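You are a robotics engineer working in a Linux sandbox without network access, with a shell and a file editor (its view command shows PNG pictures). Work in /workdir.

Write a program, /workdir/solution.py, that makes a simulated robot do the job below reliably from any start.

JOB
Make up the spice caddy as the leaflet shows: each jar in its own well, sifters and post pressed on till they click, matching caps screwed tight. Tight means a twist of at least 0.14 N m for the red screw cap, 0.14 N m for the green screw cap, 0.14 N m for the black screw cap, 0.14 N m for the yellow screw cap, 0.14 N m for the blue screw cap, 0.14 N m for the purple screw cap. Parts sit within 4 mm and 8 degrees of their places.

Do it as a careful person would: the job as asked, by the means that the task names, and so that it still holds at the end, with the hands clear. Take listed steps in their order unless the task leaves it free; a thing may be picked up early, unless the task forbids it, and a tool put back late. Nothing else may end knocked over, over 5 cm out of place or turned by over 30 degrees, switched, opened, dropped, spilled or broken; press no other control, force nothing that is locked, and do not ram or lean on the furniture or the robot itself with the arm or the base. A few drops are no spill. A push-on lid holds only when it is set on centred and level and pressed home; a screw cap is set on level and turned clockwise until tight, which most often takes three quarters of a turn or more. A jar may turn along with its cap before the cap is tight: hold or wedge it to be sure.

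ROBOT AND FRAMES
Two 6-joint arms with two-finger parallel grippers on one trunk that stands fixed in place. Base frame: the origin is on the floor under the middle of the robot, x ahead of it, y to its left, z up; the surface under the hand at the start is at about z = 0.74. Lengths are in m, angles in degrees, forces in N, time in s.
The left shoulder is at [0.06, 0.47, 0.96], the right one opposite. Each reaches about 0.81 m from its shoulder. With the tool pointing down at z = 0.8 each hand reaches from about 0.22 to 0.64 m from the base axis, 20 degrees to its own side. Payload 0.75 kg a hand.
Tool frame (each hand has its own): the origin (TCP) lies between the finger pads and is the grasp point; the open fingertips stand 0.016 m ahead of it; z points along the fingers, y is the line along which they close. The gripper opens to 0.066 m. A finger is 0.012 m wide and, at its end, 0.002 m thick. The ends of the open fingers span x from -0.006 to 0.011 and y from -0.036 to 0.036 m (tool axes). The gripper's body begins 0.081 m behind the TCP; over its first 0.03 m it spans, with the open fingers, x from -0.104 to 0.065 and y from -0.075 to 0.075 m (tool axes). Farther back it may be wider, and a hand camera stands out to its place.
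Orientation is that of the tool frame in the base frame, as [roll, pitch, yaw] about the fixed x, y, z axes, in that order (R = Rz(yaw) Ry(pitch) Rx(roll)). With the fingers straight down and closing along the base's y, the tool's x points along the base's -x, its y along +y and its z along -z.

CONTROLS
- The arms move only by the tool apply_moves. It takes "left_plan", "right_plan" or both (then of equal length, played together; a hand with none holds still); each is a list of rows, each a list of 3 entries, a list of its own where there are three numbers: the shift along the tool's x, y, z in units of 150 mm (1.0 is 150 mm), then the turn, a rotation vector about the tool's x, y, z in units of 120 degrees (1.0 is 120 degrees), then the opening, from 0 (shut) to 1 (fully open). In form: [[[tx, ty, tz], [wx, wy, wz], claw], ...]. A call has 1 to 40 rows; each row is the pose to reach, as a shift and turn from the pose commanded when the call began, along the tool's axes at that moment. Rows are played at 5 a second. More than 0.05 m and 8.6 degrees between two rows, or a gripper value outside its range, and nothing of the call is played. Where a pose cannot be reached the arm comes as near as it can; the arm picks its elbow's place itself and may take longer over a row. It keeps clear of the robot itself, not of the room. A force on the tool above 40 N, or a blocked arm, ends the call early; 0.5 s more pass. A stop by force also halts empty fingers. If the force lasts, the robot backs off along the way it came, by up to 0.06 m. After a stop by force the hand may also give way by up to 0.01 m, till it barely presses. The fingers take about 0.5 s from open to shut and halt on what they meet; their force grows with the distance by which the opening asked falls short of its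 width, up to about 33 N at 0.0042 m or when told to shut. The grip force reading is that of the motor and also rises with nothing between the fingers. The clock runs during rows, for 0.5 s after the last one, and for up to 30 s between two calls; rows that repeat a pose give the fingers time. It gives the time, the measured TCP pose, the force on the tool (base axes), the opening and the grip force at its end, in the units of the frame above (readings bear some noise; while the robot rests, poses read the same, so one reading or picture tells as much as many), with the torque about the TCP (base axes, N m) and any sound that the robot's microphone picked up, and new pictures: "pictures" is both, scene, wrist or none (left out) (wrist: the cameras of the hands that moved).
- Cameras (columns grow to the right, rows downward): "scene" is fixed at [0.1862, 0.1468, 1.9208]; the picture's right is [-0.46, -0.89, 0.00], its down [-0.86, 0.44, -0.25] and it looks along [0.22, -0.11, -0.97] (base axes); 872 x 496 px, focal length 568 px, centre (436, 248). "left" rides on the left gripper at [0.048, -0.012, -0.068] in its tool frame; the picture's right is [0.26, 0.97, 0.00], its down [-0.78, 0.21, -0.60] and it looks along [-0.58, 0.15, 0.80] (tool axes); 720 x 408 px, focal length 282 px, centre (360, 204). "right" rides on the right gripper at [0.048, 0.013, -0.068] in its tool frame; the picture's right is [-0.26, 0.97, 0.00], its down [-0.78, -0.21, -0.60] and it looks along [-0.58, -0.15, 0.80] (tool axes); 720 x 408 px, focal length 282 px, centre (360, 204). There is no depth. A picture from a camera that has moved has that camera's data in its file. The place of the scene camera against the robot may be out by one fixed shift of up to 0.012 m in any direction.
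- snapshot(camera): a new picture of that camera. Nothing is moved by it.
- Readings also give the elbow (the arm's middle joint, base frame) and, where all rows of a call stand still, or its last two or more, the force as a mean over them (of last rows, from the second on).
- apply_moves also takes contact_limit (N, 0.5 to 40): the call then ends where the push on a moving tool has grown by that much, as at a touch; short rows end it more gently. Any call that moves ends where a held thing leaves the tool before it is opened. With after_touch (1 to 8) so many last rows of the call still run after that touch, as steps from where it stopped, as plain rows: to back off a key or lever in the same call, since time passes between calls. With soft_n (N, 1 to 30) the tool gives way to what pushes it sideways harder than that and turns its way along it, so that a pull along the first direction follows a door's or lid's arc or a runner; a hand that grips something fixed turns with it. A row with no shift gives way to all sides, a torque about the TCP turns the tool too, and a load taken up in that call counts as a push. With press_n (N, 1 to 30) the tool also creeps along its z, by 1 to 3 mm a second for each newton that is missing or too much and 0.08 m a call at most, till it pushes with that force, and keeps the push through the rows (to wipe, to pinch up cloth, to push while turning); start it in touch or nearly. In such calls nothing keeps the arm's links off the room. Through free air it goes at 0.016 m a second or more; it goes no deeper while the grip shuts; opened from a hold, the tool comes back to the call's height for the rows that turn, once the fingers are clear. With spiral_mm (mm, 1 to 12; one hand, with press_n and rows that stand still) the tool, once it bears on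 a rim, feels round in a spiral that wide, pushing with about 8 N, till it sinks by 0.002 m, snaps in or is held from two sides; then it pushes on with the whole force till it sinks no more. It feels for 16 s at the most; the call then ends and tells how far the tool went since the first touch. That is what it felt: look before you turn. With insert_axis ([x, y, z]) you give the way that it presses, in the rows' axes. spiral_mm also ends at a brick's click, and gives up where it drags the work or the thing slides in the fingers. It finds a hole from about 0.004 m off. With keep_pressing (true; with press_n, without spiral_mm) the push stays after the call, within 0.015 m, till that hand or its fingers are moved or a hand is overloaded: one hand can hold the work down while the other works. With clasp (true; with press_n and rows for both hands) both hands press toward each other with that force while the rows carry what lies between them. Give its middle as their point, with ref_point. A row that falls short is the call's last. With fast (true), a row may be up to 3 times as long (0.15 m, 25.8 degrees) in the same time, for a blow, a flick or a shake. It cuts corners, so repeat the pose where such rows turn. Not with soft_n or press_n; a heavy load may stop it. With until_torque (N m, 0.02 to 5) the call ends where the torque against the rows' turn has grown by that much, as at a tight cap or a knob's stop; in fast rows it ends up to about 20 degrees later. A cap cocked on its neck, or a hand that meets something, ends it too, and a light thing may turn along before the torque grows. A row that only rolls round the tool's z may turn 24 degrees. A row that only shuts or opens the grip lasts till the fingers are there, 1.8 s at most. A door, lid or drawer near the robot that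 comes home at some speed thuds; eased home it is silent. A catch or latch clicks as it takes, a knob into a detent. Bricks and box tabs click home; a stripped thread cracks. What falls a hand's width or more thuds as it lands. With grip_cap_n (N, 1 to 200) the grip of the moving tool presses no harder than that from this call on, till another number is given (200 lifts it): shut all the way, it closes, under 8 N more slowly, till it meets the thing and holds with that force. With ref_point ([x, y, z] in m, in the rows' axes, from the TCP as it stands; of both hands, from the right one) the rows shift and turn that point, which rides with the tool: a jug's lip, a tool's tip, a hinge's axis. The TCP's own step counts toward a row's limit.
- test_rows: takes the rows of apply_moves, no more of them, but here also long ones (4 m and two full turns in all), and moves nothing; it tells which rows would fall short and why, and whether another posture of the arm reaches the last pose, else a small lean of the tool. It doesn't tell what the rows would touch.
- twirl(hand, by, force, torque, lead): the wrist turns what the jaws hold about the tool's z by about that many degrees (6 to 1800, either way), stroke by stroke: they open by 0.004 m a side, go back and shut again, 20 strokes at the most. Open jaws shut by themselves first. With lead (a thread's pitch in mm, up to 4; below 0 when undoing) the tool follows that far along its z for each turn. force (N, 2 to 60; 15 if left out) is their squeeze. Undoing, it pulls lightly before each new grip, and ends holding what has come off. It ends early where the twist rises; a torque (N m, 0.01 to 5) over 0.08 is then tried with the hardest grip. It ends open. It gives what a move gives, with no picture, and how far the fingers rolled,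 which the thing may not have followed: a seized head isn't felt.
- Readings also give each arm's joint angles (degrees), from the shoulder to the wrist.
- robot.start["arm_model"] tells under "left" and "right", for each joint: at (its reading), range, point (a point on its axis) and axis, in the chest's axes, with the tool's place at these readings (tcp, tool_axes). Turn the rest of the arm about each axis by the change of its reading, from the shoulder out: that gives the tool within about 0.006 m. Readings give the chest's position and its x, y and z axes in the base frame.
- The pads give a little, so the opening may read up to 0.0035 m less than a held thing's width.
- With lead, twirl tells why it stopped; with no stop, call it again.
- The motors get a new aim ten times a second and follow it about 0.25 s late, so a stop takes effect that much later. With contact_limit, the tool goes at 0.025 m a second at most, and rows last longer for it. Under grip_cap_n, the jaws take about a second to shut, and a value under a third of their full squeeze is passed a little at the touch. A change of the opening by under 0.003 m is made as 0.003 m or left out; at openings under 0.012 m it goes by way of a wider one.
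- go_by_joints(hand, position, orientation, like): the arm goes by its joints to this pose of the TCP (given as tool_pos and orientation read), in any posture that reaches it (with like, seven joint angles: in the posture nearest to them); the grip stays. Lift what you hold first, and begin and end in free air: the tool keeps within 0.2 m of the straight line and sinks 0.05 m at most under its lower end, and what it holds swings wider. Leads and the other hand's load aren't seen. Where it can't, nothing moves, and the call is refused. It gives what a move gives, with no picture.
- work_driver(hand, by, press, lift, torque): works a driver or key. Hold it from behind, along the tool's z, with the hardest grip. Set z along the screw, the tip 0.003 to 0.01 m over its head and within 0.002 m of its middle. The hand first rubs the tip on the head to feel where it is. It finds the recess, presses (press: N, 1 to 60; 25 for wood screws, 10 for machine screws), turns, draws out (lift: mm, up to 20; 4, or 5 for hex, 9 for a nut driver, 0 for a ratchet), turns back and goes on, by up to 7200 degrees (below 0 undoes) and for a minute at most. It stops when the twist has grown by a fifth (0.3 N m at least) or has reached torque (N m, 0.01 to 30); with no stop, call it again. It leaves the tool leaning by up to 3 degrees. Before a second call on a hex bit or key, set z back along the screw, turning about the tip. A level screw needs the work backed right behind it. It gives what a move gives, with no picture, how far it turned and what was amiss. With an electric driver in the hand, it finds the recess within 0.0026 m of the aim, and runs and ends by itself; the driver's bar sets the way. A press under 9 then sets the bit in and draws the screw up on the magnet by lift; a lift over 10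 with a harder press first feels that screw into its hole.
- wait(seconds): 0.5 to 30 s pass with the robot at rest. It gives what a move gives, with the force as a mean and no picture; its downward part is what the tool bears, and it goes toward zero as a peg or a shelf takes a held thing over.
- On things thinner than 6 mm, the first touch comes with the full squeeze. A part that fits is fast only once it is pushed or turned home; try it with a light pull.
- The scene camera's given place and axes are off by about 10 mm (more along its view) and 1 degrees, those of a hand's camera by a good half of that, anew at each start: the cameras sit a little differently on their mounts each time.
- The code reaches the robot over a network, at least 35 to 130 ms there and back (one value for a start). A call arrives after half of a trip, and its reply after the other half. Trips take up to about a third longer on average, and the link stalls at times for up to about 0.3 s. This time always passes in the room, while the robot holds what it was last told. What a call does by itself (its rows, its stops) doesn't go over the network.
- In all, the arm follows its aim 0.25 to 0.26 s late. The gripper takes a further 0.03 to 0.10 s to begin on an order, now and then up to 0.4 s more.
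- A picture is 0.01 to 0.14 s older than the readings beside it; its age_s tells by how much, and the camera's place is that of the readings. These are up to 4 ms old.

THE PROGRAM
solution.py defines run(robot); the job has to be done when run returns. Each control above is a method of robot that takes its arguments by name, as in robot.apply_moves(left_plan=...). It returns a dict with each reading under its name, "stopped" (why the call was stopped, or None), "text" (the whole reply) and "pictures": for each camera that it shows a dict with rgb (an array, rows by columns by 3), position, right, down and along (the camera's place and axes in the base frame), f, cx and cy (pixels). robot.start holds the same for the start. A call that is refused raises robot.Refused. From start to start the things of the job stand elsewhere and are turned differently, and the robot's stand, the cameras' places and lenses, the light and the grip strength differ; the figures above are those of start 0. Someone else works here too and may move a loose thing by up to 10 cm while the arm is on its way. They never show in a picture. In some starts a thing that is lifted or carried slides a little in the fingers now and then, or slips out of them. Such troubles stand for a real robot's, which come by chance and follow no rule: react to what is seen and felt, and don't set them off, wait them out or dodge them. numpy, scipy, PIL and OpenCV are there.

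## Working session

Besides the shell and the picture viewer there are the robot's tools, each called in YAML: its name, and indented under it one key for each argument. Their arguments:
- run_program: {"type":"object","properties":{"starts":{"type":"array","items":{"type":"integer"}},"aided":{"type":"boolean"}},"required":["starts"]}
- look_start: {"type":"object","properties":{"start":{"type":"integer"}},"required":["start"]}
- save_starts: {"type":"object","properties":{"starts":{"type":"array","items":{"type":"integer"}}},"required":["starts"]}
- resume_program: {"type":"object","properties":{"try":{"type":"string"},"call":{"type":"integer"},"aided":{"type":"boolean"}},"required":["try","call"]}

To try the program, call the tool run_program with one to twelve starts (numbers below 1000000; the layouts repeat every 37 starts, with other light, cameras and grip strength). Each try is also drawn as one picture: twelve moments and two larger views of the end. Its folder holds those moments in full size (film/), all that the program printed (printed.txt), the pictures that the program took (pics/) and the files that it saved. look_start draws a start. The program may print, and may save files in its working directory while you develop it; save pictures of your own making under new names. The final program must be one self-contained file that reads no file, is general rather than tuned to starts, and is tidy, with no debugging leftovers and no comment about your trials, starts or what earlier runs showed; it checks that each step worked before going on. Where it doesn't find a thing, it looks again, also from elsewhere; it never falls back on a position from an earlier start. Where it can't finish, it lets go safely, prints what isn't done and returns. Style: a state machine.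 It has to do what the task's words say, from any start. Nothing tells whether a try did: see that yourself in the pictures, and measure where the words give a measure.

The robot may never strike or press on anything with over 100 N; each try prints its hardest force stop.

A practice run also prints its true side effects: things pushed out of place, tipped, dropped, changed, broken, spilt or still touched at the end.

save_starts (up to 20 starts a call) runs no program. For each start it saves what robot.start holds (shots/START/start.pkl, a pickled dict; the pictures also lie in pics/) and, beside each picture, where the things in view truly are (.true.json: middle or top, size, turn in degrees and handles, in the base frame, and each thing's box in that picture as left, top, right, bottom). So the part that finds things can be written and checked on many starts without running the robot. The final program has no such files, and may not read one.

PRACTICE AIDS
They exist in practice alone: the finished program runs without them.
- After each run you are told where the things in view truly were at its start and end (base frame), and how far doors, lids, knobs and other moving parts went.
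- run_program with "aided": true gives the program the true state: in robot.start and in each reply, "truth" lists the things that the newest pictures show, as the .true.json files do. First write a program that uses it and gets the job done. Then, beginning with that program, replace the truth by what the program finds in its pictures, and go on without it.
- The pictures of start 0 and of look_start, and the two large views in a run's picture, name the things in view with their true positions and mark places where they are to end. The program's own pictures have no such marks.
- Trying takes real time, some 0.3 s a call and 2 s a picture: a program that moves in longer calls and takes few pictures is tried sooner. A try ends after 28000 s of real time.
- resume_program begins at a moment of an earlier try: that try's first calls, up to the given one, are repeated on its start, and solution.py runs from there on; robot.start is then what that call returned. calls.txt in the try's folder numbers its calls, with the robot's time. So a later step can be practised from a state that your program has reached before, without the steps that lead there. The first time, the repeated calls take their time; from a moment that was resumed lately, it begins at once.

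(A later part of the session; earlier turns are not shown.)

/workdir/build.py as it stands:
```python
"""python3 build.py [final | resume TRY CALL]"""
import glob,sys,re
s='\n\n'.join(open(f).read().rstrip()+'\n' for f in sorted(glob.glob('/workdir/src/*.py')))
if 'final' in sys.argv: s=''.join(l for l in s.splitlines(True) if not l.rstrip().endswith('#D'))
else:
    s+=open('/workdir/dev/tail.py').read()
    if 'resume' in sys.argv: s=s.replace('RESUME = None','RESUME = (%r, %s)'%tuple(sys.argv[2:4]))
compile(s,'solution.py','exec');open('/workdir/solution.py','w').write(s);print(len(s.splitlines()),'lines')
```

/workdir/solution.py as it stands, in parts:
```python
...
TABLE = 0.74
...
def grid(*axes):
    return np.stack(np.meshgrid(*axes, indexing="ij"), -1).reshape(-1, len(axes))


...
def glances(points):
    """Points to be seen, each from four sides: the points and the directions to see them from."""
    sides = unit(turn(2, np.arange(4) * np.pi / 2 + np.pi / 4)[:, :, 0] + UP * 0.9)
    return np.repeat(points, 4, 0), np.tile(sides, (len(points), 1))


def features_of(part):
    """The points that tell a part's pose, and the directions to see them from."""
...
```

```bash
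cd /workdir; grep -E "HOOK|TROUBLE|found|outline|plans|screwed|END" runs/035_start403/log.txt | cut -c1-170
```

```text
697 1011 outline mustard sifter p1.0/1.0 o0.84/251 w6 [0.6077 0.2267 0.7599] t90.2 err[0 1 1] tt90 #2
697 1011 plans mustard sifter [(20.8, 'left', 105, False)]
726 1047 plans mustard sifter [(11.4, 'left', 70, False)]
750 1076 plans mustard sifter [(0.0, 'left', 0, True)]
785 1116 HOOK flip pepper sifter
785 1116 plans pepper sifter [(30.4, 'right', -126, False)]
826 1166 TROUBLE pepper sifter the pepper sifter is not where it was 
828 1167 HOOK forget pepper sifter
849 1204 outline pepper sifter p0.0/0.0 o0.95/222 w6 [ 0.313  -0.0505  0.7459] t179.7 err[ 27 -12 -15] tt89 #46
849 1204 plans pepper sifter [(31.8, 'right', -141, False), (30.9, 'left', -141, False)]
849 1204 plans thyme cap [(5.5, 'right', 10, False), (5.3, 'left', -30, False)]
877 1250 HOOK flip thyme sifter
877 1250 plans thyme sifter [(30.7, 'right', 134, False)]
910 1292 TROUBLE thyme sifter the thyme sifter is not where it was 
912 1294 HOOK forget thyme sifter
936 1342 outline thyme sifter p0.0/0.0 o0.92/222 w6 [0.2972 0.0085 0.746 ] t179.6 err[ 11  47 -15] tt89 #72
936 1342 plans thyme sifter [(31.8, 'right', -126, False), (33.7, 'left', -134, False)]
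936 1342 plans pepper sifter [(32.2, 'right', -134, False), (31.2, 'left', -141, False)]
961 1378 HOOK flip paprika sifter
961 1378 plans paprika sifter [(31.9, 'right', -134, False)]
995 1418 plans paprika sifter [(11.7, 'right', 54, False), (10.0, 'left', -62, False)]
995 1418 plans thyme sifter [(32.8, 'right', 141, False), (33.8, 'left', -134, False)]
1031 1468 TROUBLE thyme sifter the thyme sifter is not where it was 
1057 1522 outline thyme sifter p0.0/0.0 o0.95/231 w6 [0.2844 0.1024 0.7461] t179.2 err[ -5 180 -13] tt90 #110
1057 1522 plans paprika sifter [(10.5, 'right', 54, False), (10.0, 'left', -62, False)]
1083 1555 HOOK forget paprika sifter
1104 1593 outline paprika sifter p0.0/0.0 o0.89/232 w6 [0.509  0.4221 0.7568] t179.2 err[0 0 1] tt180 #129
1104 1593 plans paprika sifter [(28.9, 'left', -134, False)]
1139 1636 TROUBLE paprika sifter the paprika sifter is not where it was 
1195 1761 outline paprika sifter p0.0/0.0 o0.91/222 w6 [0.4915 0.3997 0.7565] t179.0 err[-1  1  0] tt180 #201
1195 1761 plans pepper sifter [(8.2, 'left', 39, False)]
1222 1797 plans pepper sifter [(0.0, 'left', 0, True)]
1257 1840 plans thyme sifter [(33.0, 'right', -126, False), (30.4, 'left', -141, False)]
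1286 1875 plans thyme sifter [(7.2, 'left', 39, False)]
1309 1907 plans paprika sifter [(29.2, 'left', -134, False)]
1339 1945 plans paprika sifter [(7.2, 'left', -39, False)]
1365 1978 plans paprika sifter [(0.0, 'left', 0, True)]
1420 2040 plans thyme sifter [(0.0, 'left', 0, True)]
1453 2078 HOOK flip salt cap
1453 2078 plans salt cap [(30.1, 'right', -120, False)]
1478 2109 plans salt cap [(10.7, 'right', -54, False), (9.2, 'left', 39, False)]
1507 2150 HOOK forget salt cap
1527 2183 outline salt cap p0.0/0.0 o0.88/304 w6 [0.4866 0.4182 0.7637] t179.3 err[0 0 1] tt180 #281
1527 2183 HOOK flip pepper cap
1527 2183 plans pepper cap [(33.8, 'right', -134, False)]
1556 2220 plans pepper cap [(12.2, 'right', -62, False), (11.4, 'left', -70, False)]
1580 2254 HOOK forget pepper cap
1601 2289 outline pepper cap p0.0/0.0 o0.71/279 w6 [0.3932 0.5364 0.7639] t179.2 err[-1  0  1] tt180 #295
1601 2289 plans salt cap [(29.4, 'left', -126, False)]
1630 2330 plans salt cap [(7.3, 'left', 39, False)]
1664 2380 plans salt cap [(0.0, 'left', 0, True)]
1752 2489  screwed salt cap aside 2.1 high -5.8 tilt 2.4
1752 2489 plans pepper cap [(29.4, 'left', -126, False)]
1777 2519 plans pepper cap [(9.4, 'left', 54, False)]
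1804 2557 plans pepper cap [(0.0, 'left', 0, True)]
1886 2666  screwed pepper cap aside 0.2 high -4.3 tilt 1.6
1887 2669 END real 1251 cpu 137 rss 173
```

```bash
cd /workdir; cat dev/lint.py; diff -r src_bak_032 src | grep -v "^---" | cut -c1-150 | head -190; python3 build.py final; awk 'length>120 {print FILENAME": "FNR": "length}' solution.py; grep -nE "\bD\(|_tb|#D|open\(|print\(" solution.py
```

```text
import ast,builtins,re,sys
src=open('/workdir/solution.py').read();g={'__name__':'x'};code=compile(src,'solution.py','exec');exec(code,g)
import dis
def walk(c):
    for i in dis.get_instructions(c):
        if i.opname=='LOAD_GLOBAL' and i.argval not in g and not hasattr(builtins,i.argval): print('undefined',i.argval,c.co_name)
    for k in c.co_consts:
        if hasattr(k,'co_code'): walk(k)
walk(code)
names={n.name for n in ast.walk(ast.parse(src)) if isinstance(n,(ast.FunctionDef,ast.ClassDef))}|{k for k in g if k.isupper()}
print('unused',[n for n in names if len(re.findall(r'\b'+n+r'\b',src))<2 and not n.startswith('__')])
print('long lines',sum(len(l)>120 for l in src.splitlines()))
diff -r src_bak_032/a_head.py src/a_head.py
23a24
> TOPS = ("sifter", "cap")
diff -r src_bak_032/c_fit.py src/c_fit.py
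83c83
<     clear = beyond | (points[:, 2] < SIFTER_TOP) | (kind != "sifter")
>     clear = beyond | (points[:, 2] < SIFTER_TOP) | (kind != "sifter") | (eye[2] < SIFTER_TOP)
107a108,117
> def end_for_end(kind, pose):
>     """A pose, and the same with the part the other way round."""
>     return np.array([pose, pose @ frame(turn(0, np.pi), UP * HEIGHTS[kind])])
> 
> 
> def on_its_side(kind):
>     """The pose of a part that lies on the origin, its top toward -x."""
>     return frame(turn(1, -np.pi / 2), UP * hull_of(kind)[:, 0].max()) @ shift(z=-HEIGHTS[kind] / 2)
> 
> 
316c326
<     if kind == "post" or (kind != "caddy" and reach <= 4 and (found.prints or not found.prints_due)):
>     if kind != "caddy" and (not name or (reach <= 4 and (found.prints or not found.prints_due))):
diff -r src_bak_032/d_find.py src/d_find.py
79c79
< def credible(fit):
> def credible(fit, outline=0.56):
81c81
<     return (fit.witnesses >= 2 and fit.outline > 0.56 and (fit.prints > 0.7 or fit.kind == "post")
>     return (fit.witnesses >= 2 and fit.outline > outline and (fit.prints > 0.7 or not fit.name)
196d195
<     about = frame(turn(0, np.pi), UP * POST_TOP)
198c197
<         best = max((Fit(views, "post", "", pose, reaches) for guess in guesses for pose in (guess, guess @ about)),
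>         best = max((Fit(views, "post", "", pose, reaches) for guess in guesses for pose in end_for_end("post", guess)),
226a226,247
>     return None
> 
> 
> def find_tumbled(views, kind, room):
>     """The fit of a sifter's or cap's outline, flat or on edge, at a spot that stands out from the table."""
>     def blob(image):
>         return patch(image, 0, 0, size, size) - patch(image, 0, 0, 0.08, 0.08)
> 
>     size, others = {"sifter": 0.028, "cap": 0.044}[kind], room.things()
>     colours = table_map(views, 0.026, others, (room.front, room.wall))
>     colours -= cv2.medianBlur(np.uint8(colours * 45), 25) / 45
>     oddness = np.minimum(norm(colours - 0.8 * colours.mean(2, keepdims=True), axis=2), 0.6)
>     on_edge = frame(turn(2, rad(range(0, 180, 20)))) @ on_its_side(kind)
>     flat = frame(origin=grid(*[np.linspace(-0.012, 0.012, 5)] * 2, (0,)))
>     for _, place in best_places(oddness, [0], blob, 12, 11):
>         place[2, 3] = room.ground(place[:3, 3])
>         rough = max((Fit(views, kind, "", pose, (12, 9, 6, 4), FLAT) for pose in place @ on_edge), key=by_support)
>         best = best_fit(views, Part(kind), [rough.pose, *place @ flat], 4, RESTING)
>         D("  blob", _.round(2), place[:2, 3].round(3), best)  #D
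>         apart = [distance_to(p.kind, centre_of(kind, inv(p.pose) @ best.pose)) for p in others]
>         if credible(best, 0.7) and min(apart) > 0.003:
>             return best
diff -r src_bak_032/f_plan.py src/f_plan.py
242a243,245
>         def slanting(pitch):
>             return (pitch / 25) ** 2
> 
244a248
>         sideways, from_below = np.kron((75, 90, 105, 120), (1, -1)), np.kron((126, 134, 141), (1, -1))
253c257,259
<             add(all_round, leans, UP * 0.0075, (0.0025, 0, 0.0112), 2 * SIFTER_RADIUS, lambda p: (p / 25) ** 2)
>             add(all_round, leans, UP * 0.0075, (0.0025, 0, 0.0112), 2 * SIFTER_RADIUS, slanting)
>             add(all_round, sideways, UP * 0.006, (0.002, 0, 0.006), 2 * SIFTER_RADIUS, slanting)
>             add(all_round, from_below, UP * 0.004, (0.0025, 0, 0.0112), 2 * SIFTER_RADIUS, lambda p: 25)
255c261,262
<             add(all_round, leans, UP * 0.015, (0.001, 0, 0.004), 2 * CAP_RADIUS, lambda p: (p / 25) ** 2)
>             add(all_round, leans, UP * 0.015, (0.001, 0, 0.004), 2 * CAP_RADIUS, slanting)
>             add(all_round, np.r_[sideways, from_below], UP * 0.012, (0.002, 0, 0.006), 2 * CAP_RADIUS, slanting)
322c329
<     if part.kind in ("sifter", "cap"):
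>     if part.kind in TOPS:
332c339
<     """The cheapest way to put down a sifter or cap: flat, or rim first if the hand cannot lean that far."""
>     """The cheapest way to put down a sifter or cap: flat, else rim first, or on edge if it is held from below."""
335,340c342,354
<     eased = tools @ middle @ frame(turn(1, np.clip(pitches, -rad(46), rad(46)) - pitches)) @ inv(middle)
<     cost, i, flat = best_of(room, arm, (eased, *holds[1:]), *standing_places(room, arm, part, avoid), 0.012, [part])
<     if flat is None:
<         return cost, i, None
<     pose = flat @ eased[i] @ inv(tools[i])
<     return cost, i, shift(z=floor_of(part.kind, flat) - floor_of(part.kind, pose)) @ pose
>     tips = np.sign(pitches) * np.where(abs(pitches) > rad(97), np.pi / 2, np.maximum(0, abs(pitches) - rad(46)))
>     tipped = tools @ middle @ frame(turn(1, -tips)) @ inv(tools @ middle)
>     tipped[:, 2, 3] -= TABLE + floor_of(part.kind, tipped)
>     places = standing_places(room, arm, part, avoid)
>     cost, i, place = best_of(room, arm, (tipped @ tools, *holds[1:]), *places, 0.012, [part])
>     return cost, i, None if place is None else place @ tipped[i]
> 
> 
> def toppled(kind, pose):
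>     """How a sifter or cap comes to rest that is let go of on its rim."""
>     axis, pivot = pose[:3, 2], frame(origin=min(carry(pose, hull_of(kind)), key=itemgetter(2)))
>     rest = unit(axis * (1, 1, 0)) if abs(axis[2]) < 0.5 else UP * np.sign(axis[2])
>     return pivot @ frame(swing(axis, rest)) @ inv(pivot) @ pose
410c424
<     lying = frame(turn(1, -np.pi / 2), UP * hull_of(part.kind)[:, 0].max()) @ shift(z=-HEIGHTS[part.kind] / 2)
>     lying = on_its_side(part.kind)
diff -r src_bak_032/g_scout.py src/g_scout.py
167a168,184
>     def find_tumbled(self, arm, part):
>         """Follows up an outline like the part's; an end that is seen to be without a print is the open one."""
>         room, views = self.room, []
>         fit = find_tumbled(self.views[-8:], part.kind, room)
>         if fit:
>             part.pose = fit.pose
>             try:
>                 for _ in range(6):
>                     views.append(self.look(arm, features_of(part), views))
>             finally:
>                 part.pose = None
>             priors = spun(end_for_end(part.kind, fit.pose), 36 if part.kind == "cap" else 1)
>             fit = best_fit(views, part, priors, 3, RESTING)
>             D("outline", part, fit)  #D
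>             if fit.witnesses > 1 and borne_out(fit):
>                 part.pose = room.settled(part.kind, fit.pose)
> 
191c208
<         prior = levelled(part.pose) if part.kind in ("sifter", "cap") and tilt_of(part.pose) < 8 else part.pose
>         prior = levelled(part.pose) if part.kind in TOPS and tilt_of(part.pose) < 8 else part.pose
diff -r src_bak_032/h_job.py src/h_job.py
51a52,53
>             if part.pose is None and part.kind in TOPS:
>                 scout.find_tumbled(self.arm, part)
184c186,187
<         if self.lower(-0.0005, tolerance=0.004) > 0.012:
>         on_edge = part.kind in TOPS and tilt_of(self.goal) > 60
>         if self.lower(-0.006 if on_edge else -0.0005, tolerance=0.004) > 0.012:
188c191
<         part.pose = self.room.settled(part.kind, part.pose)
>         part.pose = self.room.settled(part.kind, toppled(part.kind, part.pose) if part.kind in TOPS else part.pose)
2491 lines
solution.py: 1864: 123
557:def match_print(found, name, layout, reach):
679:        match_print(found, word, layout, pixels)
861:def find_by_print(views, kind, name, others):
1890:            fit = part.kind != "post" and find_by_print(self.views, part.kind, part.name, others)
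2364:                print(f"The {arm.side} arm is not parked: {trouble}")
2367:            print(f"Not done: the {part} ({part.trouble or self.room.caddy.trouble or 'an earlier step is open'})")
2369:            print("The spice caddy is made up.")
```

```bash
cd /workdir && ls && ls src && awk 'length>120 {print FILENAME": "FNR": "length}' src/*.py solution.py; sed -n 1,60p src/a_head.py
```

```text
build.py
dev
dry_a.txt
dry_b.txt
dry_c.txt
dry_d.txt
pics
runs
shots
solution.py
src
src_bak_023
src_bak_024
src_bak_025
src_bak_028
src_bak_029
src_bak_031
src_bak_032
start0
v
a_head.py
b_print.py
c_fit.py
d_find.py
e_arm.py
f_plan.py
g_scout.py
h_job.py
src/f_plan.py: 462: 124
src/g_scout.py: 129: 123
src/g_scout.py: 282: 147
solution.py: 1864: 123
"""Makes up the spice caddy: six jars, six sifters, six caps and the post, in the leaflet's order.

The hand cameras find every part by its print or outline and calibrate the arms on the way.
The caddy is first slid to where the left hand can work on every well straight from above.
Parts that cannot be fitted as they lie are stood up or passed over the table.
The state machine is the class Job at the end of the file.
"""
import itertools
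from functools import lru_cache
from operator import attrgetter, itemgetter

import cv2
import numpy as np
from numpy.linalg import inv, norm

cv2.setNumThreads(1)
rad, deg, by_cost, by_support = np.radians, np.degrees, itemgetter(0), attrgetter("support")

TABLE = 0.74
TABLE_WIDTH = 1.204
PAD, PAD_HALF = 0.01, np.array([0.165, 0.115])
LEAFLET_HALF, LEAFLET_LEAN, LEAFLET_MARGIN = (0.15, 0.21), rad(34), 0.015
SPICES = ("ONION", "SALT", "MUSTARD", "PEPPER", "THYME", "PAPRIKA")
TOPS = ("sifter", "cap")
WELLS = {spice: np.array([0.08 - 0.08 * (i % 3), 0.046 if i < 3 else -0.046, 0.0])
         for i, spice in enumerate(SPICES)}
CADDY_HALF = np.array([0.125, 0.095])
CADDY_TOP, WELL_FLOOR, PIN_TOP = 0.0368, 0.010, 0.058
JAR_HALF, JAR_BODY, JAR_TOP = 0.0218, 0.083, 0.104
SIFTER_RADIUS, SIFTER_TOP = 0.019, 0.012
CAP_RADIUS, CAP_TOP = 0.0228, 0.026
POST_PROFILE = ((0, .0162), (.023, .0162), (.034, .0092), (.11, .0081), (.115, .011), (.12, .0145),
                (.125, .0163), (.136, .016), (.141, .013), (.1435, .007), (.1445, .002))
POST_TOP = POST_PROFILE[-1][0]
UP = np.array([0.0, 0.0, 1.0])


# ---------------------------------------------------------------- geometry

def turn(axis, angle):
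    """Rotation matrices about a coordinate axis (0, 1 or 2), for one angle or an array."""
    i, j = (axis + 1) % 3, (axis + 2) % 3
    out = np.zeros(np.shape(angle) + (3, 3))
    out[..., axis, axis] = 1
    out[..., i, i] = out[..., j, j] = np.cos(angle)
    out[..., j, i] = np.sin(angle)
    out[..., i, j] = -out[..., j, i]
    return out


def frame(rotation=np.eye(3), origin=(0, 0, 0)):
    shape = np.broadcast_shapes(np.shape(rotation)[:-2], np.shape(origin)[:-1])
    out = np.zeros(shape + (4, 4))
    out[..., :3, :3], out[..., :3, 3], out[..., 3, 3] = rotation, origin, 1
    return out


def shift(x=0.0, y=0.0, z=0.0):
    return frame(origin=(x, y, z))
```

```bash
cd /workdir && sed -n 1858,1870p solution.py; sed -n 125,133p src/g_scout.py; sed -n 282p src/g_scout.py; sed -n 462p src/f_plan.py; cat build.py
```

```text
    def calibrate_on_caddy(self, arm):
        """Views the caddy from all round, to learn where it is and what the arm's readings are out by."""
        caddy, seen, count = self.room.caddy, [], 0
        while count < 8:
            if len(seen) > 20:
                raise Trouble("the caddy is not to be seen")
            targets = features_of(caddy) if caddy.pose is not None else glances(grid((.42, .58), (-.1, .05, .2), (TABLE,)))
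            seen.append(self.look(arm, targets, seen, haste=0.0))
            fit = find_caddy(seen[-1])
            if fit:
                count += 1
                self.sightings.append((0, fit.evidence[0]))
                guess = caddy.pose if caddy.pose is not None else on_table(fit.pose)
        caddy, seen, count = self.room.caddy, [], 0
        while count < 8:
            if len(seen) > 20:
                raise Trouble("the caddy is not to be seen")
            targets = features_of(caddy) if caddy.pose is not None else glances(grid((.42, .58), (-.1, .05, .2), (TABLE,)))
            seen.append(self.look(arm, targets, seen, haste=0.0))
            fit = find_caddy(seen[-1])
            if fit:
                count += 1
        D(" hold", part, fit, "slid", (to_twist(inv(view.tool) @ fit.pose @ inv(arm.in_hand)) * np.repeat([57.3, 1e3], 3)).round(1), arm.width)  #D
    D("plans", str(part), [(round(float(c), 1), a.side, int(grasps.pitches[g]), s is not None) for c, a, g, s in plans])  #D
"""python3 build.py [final | resume TRY CALL]"""
import glob,sys,re
s='\n\n'.join(open(f).read().rstrip()+'\n' for f in sorted(glob.glob('/workdir/src/*.py')))
if 'final' in sys.argv: s=''.join(l for l in s.splitlines(True) if not l.rstrip().endswith('#D'))
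else:
    s+=open('/workdir/dev/tail.py').read()
    if 'resume' in sys.argv: s=s.replace('RESUME = None','RESUME = (%r, %s)'%tuple(sys.argv[2:4]))
compile(s,'solution.py','exec');open('/workdir/solution.py','w').write(s);print(len(s.splitlines()),'lines')
```

```bash
cd /workdir && python3 - <<'E'
from dev.ed import *
sub('g','''            targets = features_of(caddy) if caddy.pose is not None else glances(grid((.42, .58), (-.1, .05, .2), (TABLE,)))
''','''            if caddy.pose is None:
                targets = glances(grid((.42, .58), (-.1, .05, .2), (TABLE,)))
            else:
                targets = features_of(caddy)
''')
sub('a','''Parts that cannot be fitted as they lie are stood up or passed over the table.
''','''Parts that cannot be fitted as they lie are stood up, turned over or passed over the table.
''')
E
python3 build.py final && python3 dev/lint.py; awk 'length>120' solution.py; grep -n "#" solution.py | head -40; cp solution.py src_final_036.py
```

```text
2494 lines
unused []
long lines 0
38:# ---------------------------------------------------------------- geometry
119:# ---------------------------------------------------------------- kinematics
162:# ---------------------------------------------------------------- prints
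164:# Bold sans capitals: the advance and the pen's strokes, in hundredths of the type size.
355:# ---------------------------------------------------------------- what the parts look like
357:# Type size of each spice's name, in mm.
477:# ---------------------------------------------------------------- views and pose fitting
690:# How far a pose may be from its prior: three turns (rad) and three shifts (m).
768:# ---------------------------------------------------------------- finding parts
1017:# ---------------------------------------------------------------- arms
1019:# What an arm's readings may be out by: its joints, its camera's mount and its base.
1235:# ---------------------------------------------------------------- the room
1237:# Solids of each kind of thing: middle, half size and the radius of the upright edges.
1460:# ---------------------------------------------------------------- grasps and places
1736:# ---------------------------------------------------------------- looking around
2019:# ---------------------------------------------------------------- the job
2043:    # ---- taking stock
2110:    # ---- fetching a part
2213:    # ---- fitting it
2320:    # ---- trouble and the end
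2374:    # ---- motions and measures that the states share
```

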